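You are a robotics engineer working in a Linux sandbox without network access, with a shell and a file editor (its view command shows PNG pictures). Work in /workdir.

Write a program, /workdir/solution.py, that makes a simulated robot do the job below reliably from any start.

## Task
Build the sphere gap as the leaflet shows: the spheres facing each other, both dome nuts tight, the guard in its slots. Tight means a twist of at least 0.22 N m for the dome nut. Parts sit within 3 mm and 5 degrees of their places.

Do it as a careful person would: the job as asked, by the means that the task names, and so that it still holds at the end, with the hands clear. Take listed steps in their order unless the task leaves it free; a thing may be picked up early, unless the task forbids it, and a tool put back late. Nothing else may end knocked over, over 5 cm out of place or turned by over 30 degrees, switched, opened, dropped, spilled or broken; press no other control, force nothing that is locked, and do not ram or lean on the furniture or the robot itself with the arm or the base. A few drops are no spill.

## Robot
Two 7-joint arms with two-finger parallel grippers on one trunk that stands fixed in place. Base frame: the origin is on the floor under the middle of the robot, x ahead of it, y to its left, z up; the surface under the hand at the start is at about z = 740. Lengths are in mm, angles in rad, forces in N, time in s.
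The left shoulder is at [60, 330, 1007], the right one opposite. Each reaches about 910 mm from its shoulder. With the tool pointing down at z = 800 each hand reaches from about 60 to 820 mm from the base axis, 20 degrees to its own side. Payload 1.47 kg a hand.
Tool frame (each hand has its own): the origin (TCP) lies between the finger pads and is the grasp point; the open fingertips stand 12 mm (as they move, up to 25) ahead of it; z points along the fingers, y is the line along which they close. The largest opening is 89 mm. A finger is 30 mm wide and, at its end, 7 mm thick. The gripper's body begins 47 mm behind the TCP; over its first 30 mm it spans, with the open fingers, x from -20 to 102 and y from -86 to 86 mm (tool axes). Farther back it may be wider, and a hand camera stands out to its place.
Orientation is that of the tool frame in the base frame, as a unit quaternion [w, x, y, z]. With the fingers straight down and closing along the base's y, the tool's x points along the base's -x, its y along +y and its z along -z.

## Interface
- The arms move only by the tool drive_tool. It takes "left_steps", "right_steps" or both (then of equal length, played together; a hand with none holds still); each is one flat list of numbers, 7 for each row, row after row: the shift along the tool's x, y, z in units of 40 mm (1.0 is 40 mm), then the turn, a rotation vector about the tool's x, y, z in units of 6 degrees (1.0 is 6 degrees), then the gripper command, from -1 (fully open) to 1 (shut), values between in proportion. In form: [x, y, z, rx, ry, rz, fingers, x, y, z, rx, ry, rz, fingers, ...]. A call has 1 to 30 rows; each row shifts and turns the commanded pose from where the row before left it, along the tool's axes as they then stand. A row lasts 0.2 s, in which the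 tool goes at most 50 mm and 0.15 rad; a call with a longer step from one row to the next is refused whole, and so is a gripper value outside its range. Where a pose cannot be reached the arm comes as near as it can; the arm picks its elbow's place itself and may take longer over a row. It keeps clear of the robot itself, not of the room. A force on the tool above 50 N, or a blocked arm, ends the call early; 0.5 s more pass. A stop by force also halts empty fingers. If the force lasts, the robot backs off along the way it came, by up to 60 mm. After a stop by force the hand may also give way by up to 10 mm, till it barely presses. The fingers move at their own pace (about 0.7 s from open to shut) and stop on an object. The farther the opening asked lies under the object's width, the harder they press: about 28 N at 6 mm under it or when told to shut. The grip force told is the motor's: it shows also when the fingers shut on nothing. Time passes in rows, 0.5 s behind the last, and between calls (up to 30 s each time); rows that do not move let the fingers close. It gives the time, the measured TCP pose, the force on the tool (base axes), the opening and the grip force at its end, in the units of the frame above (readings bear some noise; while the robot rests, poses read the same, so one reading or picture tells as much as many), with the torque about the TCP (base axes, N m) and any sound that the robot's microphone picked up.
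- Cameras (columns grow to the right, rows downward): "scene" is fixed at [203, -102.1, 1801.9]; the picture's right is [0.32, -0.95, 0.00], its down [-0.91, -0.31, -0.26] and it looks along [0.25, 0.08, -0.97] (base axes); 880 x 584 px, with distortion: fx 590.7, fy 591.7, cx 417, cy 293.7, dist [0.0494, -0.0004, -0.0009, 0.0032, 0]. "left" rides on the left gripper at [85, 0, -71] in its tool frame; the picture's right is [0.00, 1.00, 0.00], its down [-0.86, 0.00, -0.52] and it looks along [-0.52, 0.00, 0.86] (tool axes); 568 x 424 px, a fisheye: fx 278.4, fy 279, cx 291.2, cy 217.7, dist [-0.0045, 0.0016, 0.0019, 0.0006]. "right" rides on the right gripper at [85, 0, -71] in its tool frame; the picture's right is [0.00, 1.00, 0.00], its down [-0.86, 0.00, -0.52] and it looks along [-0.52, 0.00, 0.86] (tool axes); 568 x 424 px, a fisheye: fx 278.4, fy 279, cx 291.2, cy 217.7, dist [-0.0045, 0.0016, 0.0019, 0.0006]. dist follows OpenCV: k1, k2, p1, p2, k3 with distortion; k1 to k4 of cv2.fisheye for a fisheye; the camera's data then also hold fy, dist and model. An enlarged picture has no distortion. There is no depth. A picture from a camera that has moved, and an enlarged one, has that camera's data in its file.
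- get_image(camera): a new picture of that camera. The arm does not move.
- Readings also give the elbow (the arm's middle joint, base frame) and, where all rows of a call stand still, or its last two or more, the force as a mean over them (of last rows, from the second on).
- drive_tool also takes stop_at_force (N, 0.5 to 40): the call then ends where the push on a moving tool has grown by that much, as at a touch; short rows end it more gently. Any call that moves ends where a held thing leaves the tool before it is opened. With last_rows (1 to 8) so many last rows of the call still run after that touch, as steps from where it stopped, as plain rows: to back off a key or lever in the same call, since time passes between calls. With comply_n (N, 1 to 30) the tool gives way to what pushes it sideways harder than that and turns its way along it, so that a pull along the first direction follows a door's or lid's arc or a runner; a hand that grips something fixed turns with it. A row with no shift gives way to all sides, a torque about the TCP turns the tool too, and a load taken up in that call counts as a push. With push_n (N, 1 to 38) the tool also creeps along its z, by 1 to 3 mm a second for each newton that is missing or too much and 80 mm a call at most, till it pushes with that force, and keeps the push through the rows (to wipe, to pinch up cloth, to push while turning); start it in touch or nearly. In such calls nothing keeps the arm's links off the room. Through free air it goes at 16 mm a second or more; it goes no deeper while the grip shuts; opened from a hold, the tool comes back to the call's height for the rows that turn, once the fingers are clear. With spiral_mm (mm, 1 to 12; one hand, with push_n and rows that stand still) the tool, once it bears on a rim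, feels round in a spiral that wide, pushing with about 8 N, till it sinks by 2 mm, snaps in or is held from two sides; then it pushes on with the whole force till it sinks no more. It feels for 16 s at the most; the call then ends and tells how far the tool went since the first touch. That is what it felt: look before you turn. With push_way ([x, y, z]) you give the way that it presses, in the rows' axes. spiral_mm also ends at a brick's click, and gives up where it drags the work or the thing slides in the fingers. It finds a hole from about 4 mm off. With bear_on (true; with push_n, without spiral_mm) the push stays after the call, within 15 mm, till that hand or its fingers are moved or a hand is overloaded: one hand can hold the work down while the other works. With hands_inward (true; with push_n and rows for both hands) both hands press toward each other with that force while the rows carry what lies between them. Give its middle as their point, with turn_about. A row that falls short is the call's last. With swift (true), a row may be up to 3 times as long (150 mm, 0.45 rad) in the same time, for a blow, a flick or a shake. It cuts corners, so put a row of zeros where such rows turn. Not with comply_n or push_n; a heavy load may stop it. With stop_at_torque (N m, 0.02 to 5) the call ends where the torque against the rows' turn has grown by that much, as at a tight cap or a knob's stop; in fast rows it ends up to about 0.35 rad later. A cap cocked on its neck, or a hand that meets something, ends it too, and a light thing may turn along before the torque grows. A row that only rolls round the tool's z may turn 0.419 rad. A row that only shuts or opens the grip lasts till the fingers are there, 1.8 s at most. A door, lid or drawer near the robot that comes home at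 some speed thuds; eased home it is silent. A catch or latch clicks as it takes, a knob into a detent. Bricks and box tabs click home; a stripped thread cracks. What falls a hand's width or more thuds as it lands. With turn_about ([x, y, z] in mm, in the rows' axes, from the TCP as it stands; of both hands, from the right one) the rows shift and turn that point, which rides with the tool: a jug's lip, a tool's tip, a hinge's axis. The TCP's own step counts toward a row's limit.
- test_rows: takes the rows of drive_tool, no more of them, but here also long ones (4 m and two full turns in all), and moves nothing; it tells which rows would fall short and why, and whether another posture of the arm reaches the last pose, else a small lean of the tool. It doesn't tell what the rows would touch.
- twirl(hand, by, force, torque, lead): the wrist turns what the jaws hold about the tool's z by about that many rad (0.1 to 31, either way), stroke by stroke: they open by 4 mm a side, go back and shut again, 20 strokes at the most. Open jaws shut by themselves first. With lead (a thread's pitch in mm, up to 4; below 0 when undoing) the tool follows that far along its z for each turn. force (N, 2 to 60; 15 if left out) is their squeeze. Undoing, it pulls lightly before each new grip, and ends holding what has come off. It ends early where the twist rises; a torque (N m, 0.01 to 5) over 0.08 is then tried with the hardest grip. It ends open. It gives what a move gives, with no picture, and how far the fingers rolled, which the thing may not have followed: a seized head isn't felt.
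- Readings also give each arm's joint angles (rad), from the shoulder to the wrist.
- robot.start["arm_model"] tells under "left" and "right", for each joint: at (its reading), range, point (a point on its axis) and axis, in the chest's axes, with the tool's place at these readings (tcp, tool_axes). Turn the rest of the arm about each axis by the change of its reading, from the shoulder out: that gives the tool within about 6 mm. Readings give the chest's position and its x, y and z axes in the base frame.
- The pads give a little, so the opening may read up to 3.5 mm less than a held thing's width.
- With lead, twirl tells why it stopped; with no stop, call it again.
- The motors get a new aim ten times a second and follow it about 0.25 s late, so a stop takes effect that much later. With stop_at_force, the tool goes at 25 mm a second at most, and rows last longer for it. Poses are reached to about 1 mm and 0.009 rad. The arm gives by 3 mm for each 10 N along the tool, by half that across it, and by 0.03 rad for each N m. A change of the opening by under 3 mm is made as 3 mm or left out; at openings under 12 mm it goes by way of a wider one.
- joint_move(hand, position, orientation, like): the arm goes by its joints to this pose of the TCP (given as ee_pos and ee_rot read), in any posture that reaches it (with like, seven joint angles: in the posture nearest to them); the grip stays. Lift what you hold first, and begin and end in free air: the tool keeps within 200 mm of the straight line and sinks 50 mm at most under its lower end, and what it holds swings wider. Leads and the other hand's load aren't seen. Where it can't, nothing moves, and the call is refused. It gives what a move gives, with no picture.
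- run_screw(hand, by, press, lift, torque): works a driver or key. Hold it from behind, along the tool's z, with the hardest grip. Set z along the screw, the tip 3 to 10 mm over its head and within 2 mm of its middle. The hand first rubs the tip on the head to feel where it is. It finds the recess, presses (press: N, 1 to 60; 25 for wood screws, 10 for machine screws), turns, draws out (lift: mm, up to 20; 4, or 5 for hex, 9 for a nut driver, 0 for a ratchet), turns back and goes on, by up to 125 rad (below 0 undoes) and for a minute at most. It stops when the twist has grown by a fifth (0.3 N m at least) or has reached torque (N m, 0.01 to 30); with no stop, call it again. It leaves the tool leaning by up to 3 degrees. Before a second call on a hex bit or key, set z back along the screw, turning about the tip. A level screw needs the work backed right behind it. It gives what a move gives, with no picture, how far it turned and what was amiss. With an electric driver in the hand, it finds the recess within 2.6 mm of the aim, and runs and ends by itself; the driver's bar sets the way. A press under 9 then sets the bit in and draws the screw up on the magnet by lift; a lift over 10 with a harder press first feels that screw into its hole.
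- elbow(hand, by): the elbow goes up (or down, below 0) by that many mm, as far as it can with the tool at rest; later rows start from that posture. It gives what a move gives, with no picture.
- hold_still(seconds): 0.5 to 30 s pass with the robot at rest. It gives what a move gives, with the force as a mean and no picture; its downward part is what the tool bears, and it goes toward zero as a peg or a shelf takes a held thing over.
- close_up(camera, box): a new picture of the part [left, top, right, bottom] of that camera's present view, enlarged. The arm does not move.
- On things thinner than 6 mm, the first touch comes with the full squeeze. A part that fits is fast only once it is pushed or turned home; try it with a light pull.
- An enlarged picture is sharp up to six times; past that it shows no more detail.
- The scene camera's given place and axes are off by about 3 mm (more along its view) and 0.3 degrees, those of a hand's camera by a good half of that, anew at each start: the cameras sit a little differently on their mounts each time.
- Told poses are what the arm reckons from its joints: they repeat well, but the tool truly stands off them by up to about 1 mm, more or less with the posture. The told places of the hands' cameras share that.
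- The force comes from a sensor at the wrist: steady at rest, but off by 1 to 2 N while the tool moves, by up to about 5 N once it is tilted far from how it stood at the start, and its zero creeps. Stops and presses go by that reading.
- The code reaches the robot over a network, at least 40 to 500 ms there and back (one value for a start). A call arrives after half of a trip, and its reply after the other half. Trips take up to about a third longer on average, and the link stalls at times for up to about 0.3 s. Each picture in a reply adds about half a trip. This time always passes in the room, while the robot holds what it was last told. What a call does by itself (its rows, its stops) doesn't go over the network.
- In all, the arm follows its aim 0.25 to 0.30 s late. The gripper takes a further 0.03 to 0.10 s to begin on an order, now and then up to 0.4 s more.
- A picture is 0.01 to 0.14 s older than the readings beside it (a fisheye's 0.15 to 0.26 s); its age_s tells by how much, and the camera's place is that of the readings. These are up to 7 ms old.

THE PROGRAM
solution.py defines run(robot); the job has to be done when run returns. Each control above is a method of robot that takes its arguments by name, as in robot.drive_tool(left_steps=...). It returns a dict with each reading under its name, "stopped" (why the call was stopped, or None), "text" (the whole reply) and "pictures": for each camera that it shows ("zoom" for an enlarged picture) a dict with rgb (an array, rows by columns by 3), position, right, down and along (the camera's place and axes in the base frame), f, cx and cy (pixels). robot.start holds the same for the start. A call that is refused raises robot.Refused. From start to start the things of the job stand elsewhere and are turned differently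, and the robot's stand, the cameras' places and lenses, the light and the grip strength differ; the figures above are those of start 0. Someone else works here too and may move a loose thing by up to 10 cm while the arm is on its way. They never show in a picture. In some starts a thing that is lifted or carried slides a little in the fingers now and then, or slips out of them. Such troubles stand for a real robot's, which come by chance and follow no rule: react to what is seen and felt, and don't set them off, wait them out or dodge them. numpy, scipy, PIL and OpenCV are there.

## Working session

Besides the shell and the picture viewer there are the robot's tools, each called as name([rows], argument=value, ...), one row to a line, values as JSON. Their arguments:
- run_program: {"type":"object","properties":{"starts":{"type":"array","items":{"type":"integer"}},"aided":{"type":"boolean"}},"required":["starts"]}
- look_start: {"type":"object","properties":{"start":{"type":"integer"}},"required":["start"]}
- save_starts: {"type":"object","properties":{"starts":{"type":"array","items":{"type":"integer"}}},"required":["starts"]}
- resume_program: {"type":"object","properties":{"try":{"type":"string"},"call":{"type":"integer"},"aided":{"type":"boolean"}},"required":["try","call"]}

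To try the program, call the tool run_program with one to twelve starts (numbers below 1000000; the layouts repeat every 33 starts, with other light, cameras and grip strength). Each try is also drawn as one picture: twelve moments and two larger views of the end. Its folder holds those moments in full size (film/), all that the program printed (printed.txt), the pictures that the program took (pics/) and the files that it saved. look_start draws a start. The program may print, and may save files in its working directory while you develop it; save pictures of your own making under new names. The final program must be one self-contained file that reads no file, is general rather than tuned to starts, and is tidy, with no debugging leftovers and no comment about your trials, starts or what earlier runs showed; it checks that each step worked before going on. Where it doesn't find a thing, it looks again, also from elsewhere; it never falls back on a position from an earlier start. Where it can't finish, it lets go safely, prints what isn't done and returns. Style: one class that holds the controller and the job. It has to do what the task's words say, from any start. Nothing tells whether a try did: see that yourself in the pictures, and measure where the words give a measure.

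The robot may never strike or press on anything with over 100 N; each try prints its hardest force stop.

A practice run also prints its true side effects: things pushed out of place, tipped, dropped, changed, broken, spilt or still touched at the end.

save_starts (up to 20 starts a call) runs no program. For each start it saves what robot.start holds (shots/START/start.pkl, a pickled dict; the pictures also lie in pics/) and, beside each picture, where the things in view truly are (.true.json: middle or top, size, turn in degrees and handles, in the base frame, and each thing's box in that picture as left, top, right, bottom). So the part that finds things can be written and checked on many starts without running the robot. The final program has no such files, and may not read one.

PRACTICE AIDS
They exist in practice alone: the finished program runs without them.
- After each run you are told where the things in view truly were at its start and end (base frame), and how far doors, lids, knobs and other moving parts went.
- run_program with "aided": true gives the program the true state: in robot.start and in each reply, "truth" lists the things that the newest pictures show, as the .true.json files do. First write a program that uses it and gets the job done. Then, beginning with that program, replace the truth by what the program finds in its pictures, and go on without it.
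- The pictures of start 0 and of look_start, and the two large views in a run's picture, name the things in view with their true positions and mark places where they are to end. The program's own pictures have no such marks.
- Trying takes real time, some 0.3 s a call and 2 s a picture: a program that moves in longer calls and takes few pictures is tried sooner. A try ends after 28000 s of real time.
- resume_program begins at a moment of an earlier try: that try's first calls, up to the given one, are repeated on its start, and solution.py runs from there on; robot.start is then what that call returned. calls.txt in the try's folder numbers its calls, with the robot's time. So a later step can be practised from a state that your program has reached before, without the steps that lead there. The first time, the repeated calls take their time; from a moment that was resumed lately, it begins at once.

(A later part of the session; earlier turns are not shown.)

```bash
cd /workdir/runs && cat 048_start430/log.txt | head -120; cat ../dev/hooks.py
```

```text
  22   25   50 base [540.7 -60.4 740. ] {'left': (array([ 1. ,  0.4, -1. ]), [0.11, 0.14, 0.05]), 'right': (array([ 2.1, -0.3, -0.3]), [0.02, -0.13, -0.07])}
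  24   33   56 JM t: 33.2 left_ee_pos: [391.0, 280.2, 1075.6] left_ee_rot: [-0.001, 0.545, 0.839, 0.0] left_force: [-0.4, -0.3, -0.2] left_wrist_torque: [0.04, -0.06, 0.0] left_gripper_width: 88.9 left_finger_force: 0.
  24   33   56  unwound right [ 0.8 -0.7 -0.7  2.2 -0.4  1.5  2.2] [ 0.3 -0.5 -0.4  2.2 -0.2  1.5  1.9]
  24   33   71 survey base[540.7 -60.4 756.6] t0 y90; leaflet[732.1 -63.3 872.6] t30 y-86; holder[506.7 163.8 760. ] t0 y-92; guard[ 542.2 -310.2  823.8] t0 y-173; post[434.6 -67.2 802. ] t0 y-66; post[612.3 213.8 812.2] t0 y175; electrode[395.7 162.2 759.5] t90 y-106; electrode[638.8  -2.5 758.1] t84 y96; nut[ 423.6 -157.6  751.9] t0 y130; nut[ 636.4 -324.9  751.9] t0 y-95
  24   33   99 PLAN PARK left electrode[638.8  -2.5 758.1] t84 y96 -> [ 379.7 -275.9  756.2] cost 11.6 care 1.0 w10 open 21 depth 6 tilt 29/4 yaw 95/-80
  27   66  109  confirm 2.4 ov002 d[-0.  -0.1 -1.2] r[-1.1 -0.   0. ] met 0.58 n9 fresh 0.49 
  30   70  116  confirm 1.2 ov003 d[-0.2 -0.1 -0.3] r[-0.7  0.2 -0.1] met 0.53 n2 fresh 0.51 
  34   76  120   shut 9.9 None
  34   76  120  pick True width 9.9 [-1.9, -0.6, 0.3] 
  39   86  136  sight 4.0 ov004 d[ 0.2 -1.5 11.4] r[-1.9 -0.4 -0.7] met 0.70 n2 w 9.9  
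  43   95  145  lower 2.7 [-0.1, -0.6, 0.6] stopped in row 8 (
  48   98  153  confirm 3.0 ov005 d[-0.3  1.8 -1.6] r[0.5 0.3 0.4] met 0.53 n3 fresh 0.44 
  51  108  160 JM t: 108.0 left_ee_pos: [392.6, 278.5, 1075.9] left_ee_rot: [0.003, 0.547, 0.837, 0.001] left_force: [-0.5, -0.2, -0.3] left_wrist_torque: [0.03, -0.07, -0.01] left_gripper_width: 88.9 left_finger_force
  51  108  160  unwound left [ 1.  -0.6 -0.6  2.2 -0.3  1.5  2.5] [ 0.2 -0.5 -0.   2.2 -0.   1.4  2.1]
  53  108  164  glance g0.46 p0.56 p0.53 e0.60 e0.55 n0.68 n0.58
  53  108  166 PLAN seat right post[434.6 -67.2 802. ] t0 y-66 -> [ 540.7 -135.4  756. ] cost 0.3 care 1.0 w24 open 44 depth 8 tilt 0/0 yaw -66/-90
  56  118  175  confirm 0.4 ov006 d[0.2 0.  0.1] r[ 0.1  0.  -0.3] met 0.50 n9 fresh 0.63 
  59  123  180  confirm 0.2 ov007 d[-0.1  0.1 -0. ] r[0.1 0.  0.1] met 0.60 n2 fresh 0.57 
  63  129  185   shut 24.0 None
  63  129  185  pick True width 24.0 [-0.2, 0.2, -0.1] 
  67  132  194  sight 1.2 ov008 d[ 0.5 -0.7 -2.6] r[-2.9 -0.   0.3] met 0.46 n2 w 24.0  
  73  138  205  sight 1.4 ov009 d[-0.3  0.4 -2. ] r[-1.1 -0.2  0.1] met 0.48 n2 w 24.0  
  77  147  214  lower 0.8 [0.0, 0.0, -1.9] stopped in row 18 
  81  150  220  seated post#[ 541.  -135.4  818.4] t0 y-90 ov010 d[ 0.3 -0.1 -0.4] r[-0.1 -0.1 -0.1] met 0.62 n2 
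  85  159  231  glance g0.46 p0.54 e0.57 e0.53 n0.68 n0.59
  85  159  233 PLAN seat left post[612.3 213.8 812.2] t0 y175 -> [540.8  14.6 756. ] cost 0.7 care 1.0 w24 open 44 depth 8 tilt 0/0 yaw 175/90
  88  166  238  confirm 0.4 ov011 d[-0.3 -0.   0.2] r[-0.  -0.1 -0. ] met 0.53 n9 fresh 0.54 
  91  170  243  confirm 0.4 ov012 d[-0.2 -0.1 -0.2] r[-0.  -0.  -0.2] met 0.56 n2 fresh 0.55 
  95  176  248   shut 24.0 None
  95  176  248  pick True width 24.0 [-0.2, 0.0, 0.1] 
  99  182  260  sight 2.0 ov013 d[ 0.9  0.5 -1.6] r[ 2.7 -0.8 -0.1] met 0.46 n2 w 24.0  
 105  187  269  sight 1.0 ov014 d[-0.6  0.2 -3.4] r[ 1.9  0.1 -0.2] met 0.49 n2 w 24.0  
 109  196  279  lower 0.3 [-0.4, 0.0, -1.8] stopped in row 19 
 113  200  285  seated post#[541.1  14.8 818.1] t0 y90 ov015 d[ 0.2 -0.  -0.2] r[ 0.2 -0.3  0.2] met 0.62 n2 
 117  208  294  glance g0.46 e0.59 e0.57 n0.66 n0.59
 117  208  303 PLAN seat left electrode[395.7 162.2 759.5] t90 y-106 -> [541.1  14.8 867.1] cost 8.6 care 1.0 w24 open 31 depth 4 tilt 14/1 yaw -106/-90
 120  217  307  confirm 4.1 ov016 d[-0.  -0.9  1.5] r[ 1.9 -0.8 -0.4] met 0.57 n9 fresh 0.54 
 123  222  314  confirm 1.0 ov017 d[-0.3 -0.9  0.1] r[ 0.1 -0.4 -0. ] met 0.60 n2 fresh 0.58 
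 127  227  318   shut 24.0 None
 127  227  318  pick True width 24.0 [-0.6, 0.2, 0.4] 
 128  229  321 STOP drive_tool stopped in row 6 (left hand): the held thing left the tool; the commanded pose is now the measured one
 128  229  321 TROUBLE in carry_to the left hand was stopped: stopped in row 6 (left hand): the held thing left the tool; the commanded pose is now the measured one ov018 d[-0.2 -0.2 -0.4] r[-0.   0.  -0.1] met 0.58 n1
 153  270  367 JM t: 270.1 left_ee_pos: [391.5, 278.0, 1075.0] left_ee_rot: [0.002, 0.545, 0.839, 0.001] left_force: [-0.3, 0.1, 0.1] left_wrist_torque: [-0.02, -0.05, -0.02] left_gripper_width: 88.4 left_finger_force:
 153  270  367  unwound left [ 0.7 -0.5 -0.4  2.2 -0.2  1.5  2.4] [ 0.2 -0.5 -0.   2.2 -0.   1.4  2.2]
 154  274  371 JM t: 273.9 left_ee_pos: [391.3, 278.1, 1074.8] left_ee_rot: [0.002, 0.545, 0.839, 0.001] left_force: [-0.4, -0.1, 0.0] left_wrist_torque: [0.02, -0.08, -0.02] left_gripper_width: 88.4 left_finger_force:
 154  274  371  unwound right [ 2.1  0.6 -2.6  2.2  0.3  1.5  1.4] [ 0.3 -0.5 -0.4  2.2 -0.2  1.5  2. ]
 154  274  381 survey base[540.7 -60.4 756.6] t0 y90; post#[ 541.  -135.4  818.4] t0 y-90; post#[541.1  14.8 818.1] t0 y90; leaflet[732.5 -63.4 873.6] t30 y-86; holder[507.  163.3 760. ] t0 y-91; guard[ 542.2 -310.1  823.8] t0 y-173; electrode[ 381.  -279.5  757. ] t85 y-79; nut[ 423.7 -157.6  751.9] t0 y155; nut[ 636.5 -324.8  751.9] t0 y-95
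 154  274  394 PLAN seat right electrode[ 381.  -279.5  757. ] t85 y-79 -> [ 540.9 -135.2  867.4] cost 2.4 care 1.0 w24 open 44 depth 9 tilt 5/1 yaw -79/90
 157  296  403  confirm 1.0 ov020 d[-0.2 -0.2 -0.4] r[ 0.3  0.1 -0.3] met 0.55 n9 fresh 0.53 
 160  300  408  confirm 0.4 ov021 d[ 0.   0.3 -0.2] r[ 0.1  0.  -0. ] met 0.56 n2 fresh 0.55 
 164  306  413   shut 24.0 None
 164  306  413  pick True width 24.0 [-0.5, 0.4, -0.1] 
 169  316  428  sight 1.1 ov022 d[ 0.1 -4.7  4.3] r[-5.1  0.   0.7] met 0.45 n2 w 24.0  
 175  321  437  sight 0.9 ov023 d[-0.7 -1.2  0.3] r[-2.3  0.   0.7] met 0.37 n2 w 23.5  
 179  330  447  lower -0.3 [-0.6, 0.2, 0.4] stopped in row 18 
 183  333  452  seated electrode#[ 541.  -130.2  867.2] t90 y90 ov024 d[0.3 0.1 0.2] r[ 0.1 -0.1 -0.2] met 0.70 n2 
 186  341  459 JM t: 341.2 left_ee_pos: [391.6, 278.4, 1074.7] left_ee_rot: [0.002, 0.545, 0.839, 0.001] left_force: [-0.4, 0.0, 0.3] left_wrist_torque: [0.0, -0.08, -0.01] left_gripper_width: 88.4 left_finger_force: 0
 186  341  459  unwound right [ 1.  -0.8 -0.8  2.1 -0.5  1.6  2.3] [ 0.3 -0.5 -0.4  2.2 -0.2  1.5  2. ]
 188  341  462  glance g0.46 n0.66 n0.55
 188  341  462 TROUBLE in next_plan no electrode can be brought to its seat None d[ 0.7 -0.5  0.1] r[ 0. -0. -0.] met 0.55 n1
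 211  376  501 JM t: 376.5 left_ee_pos: [390.5, 279.7, 1074.5] left_ee_rot: [0.002, 0.545, 0.838, 0.0] left_force: [-0.2, -0.1, 0.5] left_wrist_torque: [0.03, -0.05, -0.01] left_gripper_width: 88.4 left_finger_force: 0
 211  376  501  unwound left [ 0.9 -0.6 -0.6  2.2 -0.3  1.5  2.5] [ 0.2 -0.5 -0.   2.2 -0.   1.4  2.1]
 212  380  504 JM t: 379.8 left_ee_pos: [391.0, 279.6, 1074.9] left_ee_rot: [0.002, 0.545, 0.838, 0.0] left_force: [-0.7, 0.6, -0.1] left_wrist_torque: [-0.09, -0.12, -0.01] left_gripper_width: 88.4 left_finger_force: 
 212  380  504  unwound right [ 1.7  0.8 -2.4  2.1  0.6  1.6  1.2] [ 0.3 -0.5 -0.4  2.2 -0.2  1.5  2. ]
 212  380  513 survey base[540.7 -60.4 756.6] t0 y90; post#[ 541.  -135.4  818.4] t0 y-90; post#[541.1  14.8 818.1] t0 y90; electrode#[ 541.  -130.2  867.2] t90 y90; leaflet[732.5 -63.6 874. ] t30 y-86; holder[507.  163.3 760. ] t0 y-91; guard[ 542.2 -310.5  823.8] t0 y-173; nut[ 423.8 -157.8  751.9] t0 y-140; nut[ 636.3 -325.2  751.9] t0 y-95
 212  380  513 TROUBLE in next_plan no electrode can be brought to its seat None d[-0.5 -0.6 -1.4] r[-0.  0. -0.] met 0.60 n8
 235  422  559 JM t: 422.3 left_ee_pos: [390.6, 279.1, 1074.9] left_ee_rot: [0.001, 0.545, 0.838, 0.001] left_force: [-0.8, 0.2, 0.0] left_wrist_torque: [-0.04, -0.12, -0.02] left_gripper_width: 88.4 left_finger_force:
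 235  422  559  unwound left [ 0.8 -0.6 -0.5  2.2 -0.3  1.5  2.4] [ 0.2 -0.5 -0.   2.2 -0.   1.4  2.1]
 236  426  562 JM t: 426.2 left_ee_pos: [390.7, 279.4, 1074.9] left_ee_rot: [0.001, 0.545, 0.838, 0.001] left_force: [-0.2, 0.6, 0.2] left_wrist_torque: [-0.08, -0.05, -0.01] left_gripper_width: 88.4 left_finger_force:
 236  426  562  unwound right [ 2.1  0.6 -2.5  2.2  0.3  1.5  1.4] [ 0.3 -0.5 -0.4  2.2 -0.2  1.5  2. ]
 236  426  575 survey base[540.7 -60.4 756.6] t0 y90; post#[ 541.  -135.4  818.4] t0 y-90; post#[541.1  14.8 818.1] t0 y90; electrode#[ 541.  -130.2  867.2] t90 y90; leaflet[732.7 -63.2 873.7] t30 y-86; holder[507.1 163.7 760. ] t0 y-91; guard[ 542.6 -310.3  823.8] t0 y-173; nut[ 423.8 -157.6  751.9] t0 y125; nut[ 636.3 -324.6  751.9] t0 y-130
 236  426  575 TROUBLE in next_plan no electrode can be brought to its seat None d[-0.2 -0.7 -1.1] r[-0.  0.  0.] met 0.61 n8
 259  472  624 JM t: 472.0 left_ee_pos: [391.1, 280.4, 1075.0] left_ee_rot: [0.001, 0.546, 0.838, 0.003] left_force: [-0.6, 0.8, -0.6] left_wrist_torque: [-0.12, -0.1, -0.01] left_gripper_width: 88.4 left_finger_force:
 259  472  624  unwound left [ 0.9 -0.6 -0.5  2.2 -0.3  1.5  2.5] [ 0.2 -0.5 -0.   2.2 -0.   1.4  2.1]
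 260  475  627 JM t: 475.2 left_ee_pos: [391.1, 280.4, 1074.9] left_ee_rot: [0.001, 0.546, 0.838, 0.003] left_force: [-0.5, 0.0, 0.1] left_wrist_torque: [-0.01, -0.1, -0.01] left_gripper_width: 88.4 left_finger_force: 
 260  475  627  unwound right [ 1.7  0.8 -2.4  2.1  0.5  1.6  1.2] [ 0.3 -0.5 -0.4  2.2 -0.2  1.4  2. ]
 260  475  637 survey base[540.7 -60.4 756.6] t0 y90; post#[ 541.  -135.4  818.4] t0 y-90; post#[541.1  14.8 818.1] t0 y90; electrode#[ 541.  -130.2  867.2] t90 y90; leaflet[732.5 -63.4 873.9] t30 y-86; holder[507.  163.3 760. ] t0 y-91; guard[ 542.1 -310.5  823.8] t0 y-173; nut[ 423.7 -157.9  751.9] t0 y130; nut[ 636.3 -325.2  751.9] t0 y-95
 260  475  637 TROUBLE in next_plan no electrode can be brought to its seat None d[-0.4 -0.2 -1.2] r[-0.  0. -0.] met 0.62 n8
 283  519  679 JM t: 519.1 left_ee_pos: [390.2, 279.1, 1073.8] left_ee_rot: [0.002, 0.544, 0.839, 0.0] left_force: [-0.8, 0.3, 0.1] left_wrist_torque: [-0.05, -0.13, -0.01] left_gripper_width: 88.4 left_finger_force: 0
 283  519  679  unwound left [ 0.8 -0.6 -0.5  2.2 -0.3  1.5  2.4] [ 0.2 -0.5 -0.   2.2 -0.   1.4  2.1]
 284  522  682 JM t: 522.5 left_ee_pos: [390.0, 279.2, 1074.1] left_ee_rot: [0.003, 0.544, 0.839, 0.0] left_force: [-0.5, 0.1, 0.1] left_wrist_torque: [-0.01, -0.08, -0.01] left_gripper_width: 88.4 left_finger_force: 0
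 284  522  682  unwound right [ 1.5  1.  -2.3  2.1  0.7  1.7  1.1] [ 0.3 -0.5 -0.4  2.2 -0.2  1.5  2. ]
 284  522  692 survey base[540.7 -60.4 756.6] t0 y90; post#[ 541.  -135.4  818.4] t0 y-90; post#[541.1  14.8 818.1] t0 y90; electrode#[ 541.  -130.2  867.2] t90 y90; leaflet[732.8 -63.4 873.8] t30 y-86; holder[507.1 163.7 760. ] t0 y-91; guard[ 542.4 -310.6  823.8] t0 y-173; nut[ 423.6 -157.7  751.9] t0 y115; nut[ 636.2 -324.8  751.9] t0 y-135
 284  522  692 TROUBLE in next_plan no electrode can be brought to its seat None d[-0.5 -0.7 -1.5] r[-0.  0.  0.] met 0.62 n8
 292  541  705 END
import time, pickle, traceback
np.set_printoptions(precision=1, suppress=True, linewidth=200)
G = Record(job=None, n=0, t0=time.time(), calls=0, fits=[])
def log(*a):
    with open('log.txt', 'a') as f:
        print('%4d %4.0f %4.0f' % (G.calls, G.job.state.get('t', 0) if G.job else 0, time.time() - G.t0), *a, file=f)
def brief(item):
    return '%s%s%s t%.0f y%.0f' % (item.kind, '#' if item.fixed and item.kind in STEPS else '', middle_of(item), tilt_of(item.frame[:3, 2]),
        np.degrees(np.arctan2(*item.frame[1::-1, 2 if tilt_of(item.frame[:3, 2]) > 45 else 0])))
def overlay(view, items, size=420):
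    s = size / max(view.rgb.shape)
    im = cv2.resize(np.ascontiguousarray(view.rgb), None, fx=s, fy=s, interpolation=cv2.INTER_AREA)
    for model, F, others, col in items:
        for p in (pixels(view, outline(model, F, view, others).places) + 0.5) * s - 0.5:
            cv2.circle(im, (int(p[0] * 16), int(p[1] * 16)), 10, col, -1, cv2.LINE_AA, 4)
    out = np.zeros((size, size, 3), np.uint8); out[:im.shape[0], :im.shape[1]] = im[:size, :size]
    return out
def save(tag, ims):
    if ims:
        G.n += 1; cv2.imwrite('ov%03d_%s.jpg' % (G.n, tag), np.hstack(ims)[:, :, ::-1]); return 'ov%03d' % G.n
_fitted = fitted
def fitted(model, frame, views, others=(), *a, **k):
    F, met = _fitted(model, frame, views, others, *a, **k)
    G.fits = G.fits[-5:] + [(model, frame, F, met, views, others)]
    return F, met
def show_fit(tag, i=-1):
    if len(G.fits) < -i: return ''
    model, F0, F, met, views, others = G.fits[i]
    d = carry(F, model.middle[None])[0] - carry(F0, model.middle[None])[0]
    return '%s d%s r%s met %.2f n%d' % (save(tag, [overlay(v, [(model, F, others, (0, 255, 0))]) for v in views if v.lens is None][-3:]), d, np.degrees(turn_of(F @ inverse(F0))), met, len(views))
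def wrap(name, after=None, before=None):
    plain = getattr(SphereGapBuilder, name)
    def hooked(self, *a, **k):
        G.job = self
        if before: before(self, *a, **k)
        try:
            r = plain(self, *a, **k)
        except RuntimeError as e:
            if after and not getattr(e, 'seen', 0):
                e.seen = 1; log('TROUBLE in', name, e, show_fit('trouble'))
            raise
        if after: after(self, r, *a, **k)
        return r
    setattr(SphereGapBuilder, name, hooked)
def a_call(s, r, name, **k):
    G.calls += 1
    if r.get('stopped') and not ('stop_at_force' in k or 'stop_at_torque' in k): log('STOP', name, r['stopped'])
    if name == 'joint_move': log('JM', r.get('text', '')[:200].replace('\n', ' '))
    if 'short' in r.get('text', '') or 'near as' in r.get('text', ''): log('SHORT', r['text'][:300].replace('\n', ' '), s.joints('left'), s.joints('right'))
    for t in r.get('truth') or ():
        k = NAMES.get(t['name'])
        if k:
            G.truth = [o for o in G.truth if not (o['k'] == k and length(o['c'] - t['centre']) < 3)] + [dict(k=k, c=np.array(t['centre'], float), yaw=t['yaw'], tilt=t.get('tilt', 0), n=G.calls)]
NAMES = {'electrode post': 'post', 'sphere electrode': 'electrode', 'dome nut': 'nut', 'spark guard': 'guard', 'electrode holder': 'holder'}
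G.truth = []
def err(item, since=3):
    T = [t for t in G.truth if t['k'] == item.kind and t['n'] > G.calls - since]
    if not T: return ''
    t = min(T, key=lambda t: length(t['c'] - middle_of(item)) - 0.01 * t['n'])
    return 'ERR%s true t%.0f y%.0f' % (middle_of(item) - t['c'], t['tilt'], t['yaw'])
def in_hand(s):
    h, p = s.load.hand, s.load.part
    T = [t for t in G.truth if t['k'] == p.kind and t['n'] > G.calls - 6]
    if not T: return ''
    t = min(T, key=lambda t: length(t['c'] - middle_of(p)) - 0.5 * t['n'])
    return 'inhand true %s est %s' % (carry(inverse(s.tool(h)), t['c'][None])[0], carry(inverse(s.load.grip.tool), p.shape.middle[None])[0])
wrap('call', a_call)
def a_survey(s, r, st):
    log('survey', '; '.join(brief(t) + (' ' + err(t, 25)[:-9] if G.truth else '') for t in s.things))
    V = s.views[-8:]; items = [(t.shape, t.frame, (), (0, 255, 0)) for t in s.things]
    G.n += 1; cv2.imwrite('ov%03d_survey.jpg' % G.n, np.vstack([np.hstack([overlay(v, items, 568)[:424] for v in V[i:i + 2]]) for i in (0, 4)])[:, :, ::-1])
wrap('survey', a_survey)
wrap('find_base', lambda s, r: log('base', s.base.frame[:3, 3], {h: (m[:3, 3], np.degrees(turn_of(m)).round(2).tolist()) for h, m in s.mounts.items()}))
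def a_plan(s, p, kind):
    T, U = p.part.frame @ p.grip.tool, p.option.frame @ p.grip.tool
    log('PLAN', 'seat' if p.seating else 'PARK', p.hand, brief(p.part), '->', p.option.frame[:3, 3], 'cost %.1f care %.1f w%.0f open %.0f depth %.0f' % (p.cost, s.care, p.grip.width, p.grip.opening, p.grip.depth),
        'tilt %.0f/%.0f yaw %.0f/%.0f' % (tilt_of(-T[:3, 2]), tilt_of(-U[:3, 2]), np.degrees(lean_and_yaw(T)[1]), np.degrees(lean_and_yaw(U)[1])))
wrap('next_plan', a_plan)
wrap('confirm', lambda s, r, *a: log(' confirm %.1f' % r, show_fit('confirm', -2), 'fresh %.2f' % G.fits[-1][3], err(a[1])))
wrap('pick', lambda s, r, p: log(' pick', r, 'width', s.width(p.hand), s.state[p.hand + '_force'], in_hand(s) if r else ''))
wrap('carry_to', lambda s, r, o: None)
wrap('set_fingers', lambda s, r, h, o: o == 0 and s.still_to_do() != 'tighten' and log('  shut', s.width(h), s.state['stopped']))
wrap('sight_load', lambda s, r, b: log(' sight %.1f' % r, show_fit('load'), 'w', s.width(s.load.hand), err(s.load.part), in_hand(s)))
wrap('lower', lambda s, r, *a: log(' lower %.1f' % r, s.state[s.load.hand + '_force'], str(s.state['stopped'])[:18]))
wrap('insert', lambda s, r, o: None)
wrap('put_down', lambda s, r, o: None)
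wrap('let_go', lambda s, r: None)
wrap('withdraw', lambda s, r, h: None)
wrap('unwind', lambda s, r, h: length(s.joints(h) - G.q) > 0.05 and log(' unwound', h, G.q, s.joints(h)), lambda s, h: setattr(G, 'q', s.joints(h)))
wrap('check_seated', lambda s, r, p, pl: log(' seated', brief(p), show_fit('seated'), err(p)))
wrap('roll', lambda s, r, h, d, *a, **k: log('  roll %.1f' % d, 'yaw %.1f z %.1f' % (np.degrees(lean_and_yaw(s.tool(h))[1]), s.tool(h)[2, 3]), 'w', s.width(h), s.state[h + '_force'], s.state[h + '_wrist_torque'], str(r)[:18]))
wrap('tighten', lambda s, r, n: log(' tightened', n.tight))
wrap('shows', lambda s, r, p, v, reach: reach == 3 and (G.glance.append('%s%s%.2f' % (p.kind[0], '' if v and v[0].lens else 'z', G.fits[-1][3]))))
G.glance = []
wrap('glance', lambda s, r: log(' glance', *G.glance), lambda s: G.glance.clear())
wrap('in_reach', lambda s, r, *a: r or log(' unreachable'))
wrap('free_hands', lambda s, r: None)
def run(robot):
    robot.start.setdefault('arm_model', ARM_MODEL)
    try:
        SphereGapBuilder(robot).build()
    except Exception:
        log(traceback.format_exc()); raise
    log('END')
```

View /workdir/runs/048_start430/film.png

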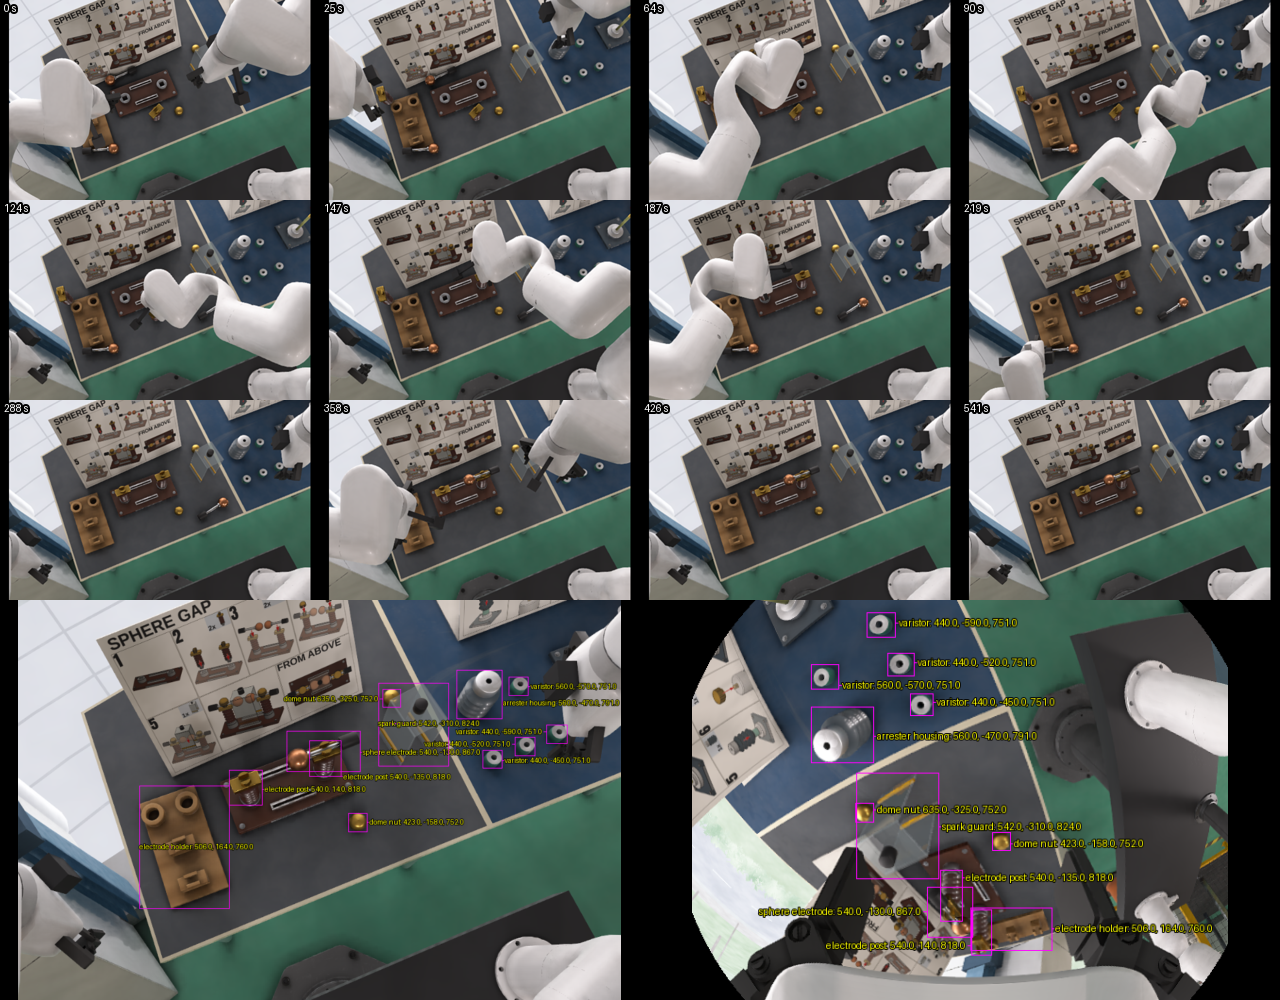

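```bash
cd /workdir/runs && for d in */; do f=$d/log.txt; [ -f $f ] || continue; awk -v d=$d '/PLAN/{p=$0} / pick True/{t=$2} /left the tool|has left the fingers/&&/TROUBLE/{s=$0; sub(/.*PLAN /,"",p); match(s,/TROUBLE in [a-z_]+/); w=substr(s,RSTART+11,RLENGTH-11); match(s,/row [0-9]+/); print d, "dt", $2-t, w, substr(s,RSTART,RLENGTH), "|", substr(p,1,150)}' $f; done; ls | wc -l
```

```text
018_start120/ dt 4 carry_to row 6 | PARK left nut[490.  116.1 882. ] t1 y171 -> [329.3  80.3 740. ] cost 5.4 care 1.0 w33 open 53 depth 7 tilt 1/0 yaw 81/75
020_start108/ dt 3 carry_to row 11 | seat right nut[ 449.2 -209.7  751.9] t0 y145 -> [438.3 115.2 876.8] cost 1.5 care 1.0 w33 open 53 depth 7 tilt 0/0 yaw 120/106
020_start108/ dt 2 carry_to row 5 | seat right nut[ 459.  -221.7  751.9] t0 y145 -> [438.3 115.2 876.8] cost 1.6 care 1.0 w33 open 53 depth 7 tilt 0/0 yaw 60/76
020_start121/ dt 2 carry_to row 5 | PARK left post[297.2 252.  760.3] t89 y173 -> [ 358.  -172.   764.5] cost 6.7 care 1.0 w38 open 58 depth 9 tilt 1/0 yaw 173/80
022_start111/ dt 4 carry_to row 7 | PARK right electrode[294.3 305.2 760.3] t91 y170 -> [279.9  86.1 756.2] cost 9.0 care 1.0 w10 open 30 depth 6 tilt 1/4 yaw 170/100
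026_start337/ dt 8 carry_to row 1 | PARK right electrode[443.2 180.6 757.3] t85 y23 -> [ 387.2 -180.4  756.2] cost 6.5 care 1.0 w24 open 44 depth 6 tilt 10/11 yaw -156/180
026_start337/ dt 5 carry_to row 18 | PARK right nut[ 547.7 -201.5  750.7] t177 y-78 -> [ 520.  -200.3  761.2] cost 12.4 care 1.0 w33 open 53 depth 6 tilt 28/70 yaw 148/180
032_start337/ dt 4 carry_to row 4 | seat right electrode[331.8   0.9 756.7] t86 y-100 -> [491.5 115.6 867.8] cost 2.9 care 1.0 w24 open 44 depth 6 tilt 11/15 yaw 80/89
032_start337/ dt 2 carry_to row 6 | PARK right electrode[417.3 -80.2 756.7] t86 y129 -> [332.2 -44.  756.2] cost 6.3 care 1.0 w10 open 30 depth 4 tilt 21/16 yaw 126/100
035_start349/ dt 2 carry_to row 9 | PARK left electrode[374.   36.4 763.5] t93 y-169 -> [ 280.4 -225.8  756.2] cost 6.1 care 1.0 w10 open 30 depth 6 tilt 3/4 yaw -169/100
035_start349/ dt 3 carry_to row 7 | seat right guard[ 464.  -277.5  823.8] t0 y-124 -> [439.6 -61.3 754. ] cost 0.6 care 1.0 w68 open 88 depth 12 tilt 0/0 yaw -124/-90
035_start350/ dt 2 carry_to row 8 | seat right nut[ 270.5 -222.5  751.9] t0 y130 -> [439.2 113.9 876.5] cost 1.6 care 1.0 w33 open 53 depth 7 tilt 0/0 yaw -90/-83
035_start350/ dt 5 carry_to row 15 | PARK right nut[ 301.4 -160.2  757.2] t106 y141 -> [ 300.4 -146.6  752.5] cost 7.3 care 1.0 w33 open 53 depth 6 tilt 31/45 yaw -39/-79
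035_start350/ dt 5 carry_to row 13 | PARK right nut[281.3 -98.9 756.4] t106 y-61 -> [276.5 -75.6 752.5] cost 7.4 care 1.0 w33 open 53 depth 6 tilt 31/45 yaw 119/119
035_start350/ dt 3 carry_to row 10 | seat right guard[ 482.  -197.1  823.8] t0 y54 -> [439.5  39.1 754. ] cost 0.6 care 1.0 w68 open 88 depth 12 tilt 0/0 yaw 54/90
036_start117/ dt 11 carry_to  | seat right guard[ 511.4 -301.3  823.8] t0 y-120 -> [489.3 -59.9 754. ] cost 0.6 care 1.0 w68 open 88 depth 12 tilt 0/0 yaw -120/-90
036_start117/ dt 7 carry_to  | seat right guard[ 489.6 -235.2  823.8] t0 y-89 -> [489.3 -59.9 754. ] cost 0.4 care 1.0 w68 open 88 depth 12 tilt 0/0 yaw -89/-90
036_start117/ dt 15 carry_to  | seat right guard[ 491.7 -299.2  823.8] t0 y-60 -> [489.3 -59.9 754. ] cost 0.6 care 1.0 w68 open 88 depth 12 tilt 0/0 yaw -60/-90
036_start126/ dt 12 carry_to  | seat right guard[ 498.4 -199.6  823.8] t0 y-99 -> [538.9  39.9 754. ] cost 0.6 care 1.0 w68 open 88 depth 12 tilt 0/0 yaw -99/-90
036_start126/ dt 9 carry_to  | seat right guard[ 544.9 -132.3  823.8] t0 y91 -> [538.9  39.9 754. ] cost 0.4 care 1.0 w68 open 88 depth 12 tilt 0/0 yaw 91/90
036_start126/ dt 18 carry_to  | seat right guard[ 540.3 -199.7  823.8] t0 y-60 -> [538.9  39.9 754. ] cost 0.6 care 1.0 w68 open 88 depth 12 tilt 0/0 yaw -60/-90
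037_start359/ dt 1 carry_to row 2 | PARK right electrode[303.3 -31.  757.1] t85 y98 -> [280.9  46.  756.2] cost 4.2 care 1.0 w10 open 30 depth 9 tilt 5/4 yaw 98/100
037_start359/ dt 4 carry_to row 4 | seat left electrode[278.1  49.5 756.7] t86 y100 -> [440.  -85.3 867.5] cost 1.9 care 1.0 w24 open 44 depth 9 tilt 4/1 yaw 100/90
037_start359/ dt 2 carry_to row 3 | seat right guard[ 416.  -251.6  823.8] t0 y14 -> [440.   -9.8 754. ] cost 0.8 care 1.0 w68 open 88 depth 12 tilt 0/0 yaw -166/-90
037_start370/ dt 16 lower row 9 | PARK right nut[572.4  67.  751.9] t0 y-5 -> [ 549.6 -140.4  740. ] cost 7.4 care 1.0 w33 open 53 depth 7 tilt 0/0 yaw 15/45
037_start370/ dt 3 carry_to row 7 | seat right post[399.4 -23.2 802. ] t0 y148 -> [489.8 -35.2 756. ] cost 0.3 care 1.0 w24 open 44 depth 8 tilt 0/0 yaw 148/90
037_start370/ dt 1 carry_to row 4 | seat right nut[ 391.3 -172.8  751.9] t0 y81 -> [490.3 115.1 876. ] cost 1.4 care 1.0 w33 open 53 depth 7 tilt 0/0 yaw 90/91
037_start378/ dt 2 carry_to row 3 | PARK left nut[517.5 -64.3 751.9] t0 y5 -> [ 498.1 -289.6  740. ] cost 10.6 care 1.0 w33 open 53 depth 4 tilt 15/15 yaw 0/90
037_start378/ dt 5 carry_to row 7 | seat right nut[ 278.4 -318.3  751.9] t0 y125 -> [438.5 -34.5 875.9] cost 1.5 care 1.0 w33 open 53 depth 7 tilt 0/0 yaw -90/-83
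037_start378/ dt 2 carry_to row 1 | PARK right nut[ 280.9 -185.9  754.7] t106 y-43 -> [ 273.5 -165.8  752.5] cost 8.1 care 1.0 w33 open 53 depth 4 tilt 31/45 yaw 137/139
039_start400/ dt 2 carry_to row 1 | seat left post[409.6 179.5 802. ] t0 y-151 -> [490.4 165.3 756. ] cost 0.3 care 1.0 w24 open 44 depth 8 tilt 0/0 yaw -151/-90
039_start400/ dt 2 carry_to row 5 | seat right electrode[376.   24.4 762.5] t93 y-164 -> [489.8  15.  867.6] cost 2.4 care 1.0 w24 open 44 depth 9 tilt 18/15 yaw -164/90
047_start359/ dt 1 carry_to row 4 | seat left electrode[280.1  50.6 757.1] t86 y99 -> [440.  -85.5 867.4] cost 1.8 care 1.0 w24 open 44 depth 9 tilt 4/1 yaw 99/91
047_start370/ dt 2 carry_to row 6 | PARK right nut[571.8  67.1 751.9] t0 y-15 -> [ 549.9 -140.3  740. ] cost 7.7 care 1.0 w33 open 53 depth 7 tilt 0/0 yaw -0/-15
047_start370/ dt 4 carry_to row 8 | PARK right nut[574.3  49.7 751.9] t0 y-60 -> [ 549.9 -140.3  740. ] cost 8.7 care 1.0 w33 open 44 depth 7 tilt 0/0 yaw -30/-30
047_start370/ dt 2 carry_to row 6 | PARK right guard[ 522.3 -261.5  823.8] t0 y20 -> [ 409.8 -200.2  740. ] cost 1.9 care 1.0 w68 open 88 depth 12 tilt 0/0 yaw -160/-160
047_start416/ dt 3 carry_to row 8 | seat right nut[ 288.  -141.7  751.9] t0 y-145 -> [440.  -34.2 876.7] cost 1.2 care 1.0 w33 open 53 depth 7 tilt 0/0 yaw 90/94
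048_start416/ dt 2 carry_to row 6 | seat left electrode[315.7 180.6 762.4] t80 y76 -> [439.6 115.2 867.4] cost 2.1 care 1.0 w24 open 44 depth 9 tilt 5/15 yaw 76/-90
048_start430/ dt 2 carry_to row 6 | seat left electrode[395.7 162.2 759.5] t90 y-106 -> [541.1  14.8 867.1] cost 8.6 care 1.0 w24 open 31 depth 4 tilt 14/1 yaw -106/-90
125
```

```bash
cd /workdir/runs && ls 048_start430 | head -50; sed -n 120,135p 048_start430/calls.txt | cut -c1-600; grep -l "floor" */*.txt | head
```

```text
calls.txt
film
film.png
log.txt
ov001_survey.jpg
ov002_confirm.jpg
ov003_confirm.jpg
ov004_load.jpg
ov005_confirm.jpg
ov006_confirm.jpg
ov007_confirm.jpg
ov008_load.jpg
ov009_load.jpg
ov010_seated.jpg
ov011_confirm.jpg
ov012_confirm.jpg
ov013_load.jpg
ov014_load.jpg
ov015_seated.jpg
ov016_confirm.jpg
ov017_confirm.jpg
ov018_trouble.jpg
ov019_survey.jpg
ov020_confirm.jpg
ov021_confirm.jpg
ov022_load.jpg
ov023_load.jpg
ov024_seated.jpg
ov025_survey.jpg
ov026_survey.jpg
ov027_survey.jpg
ov028_survey.jpg
pics
printed.txt
solution.py
120 208.7 s get_image
121 213.8 s test_rows
122 215.8 s drive_tool
123 217.3 s drive_tool
124 217.6 s close_up
125 219.2 s drive_tool
126 222.1 s drive_tool
127 222.5 s close_up
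128 223.7 s drive_tool
129 224.8 s drive_tool
130 225.8 s drive_tool
131 227.2 s drive_tool
132 229.3 s drive_tool
133 231.2 s drive_tool
134 233.1 s drive_tool
135 234.3 s drive_tool
```

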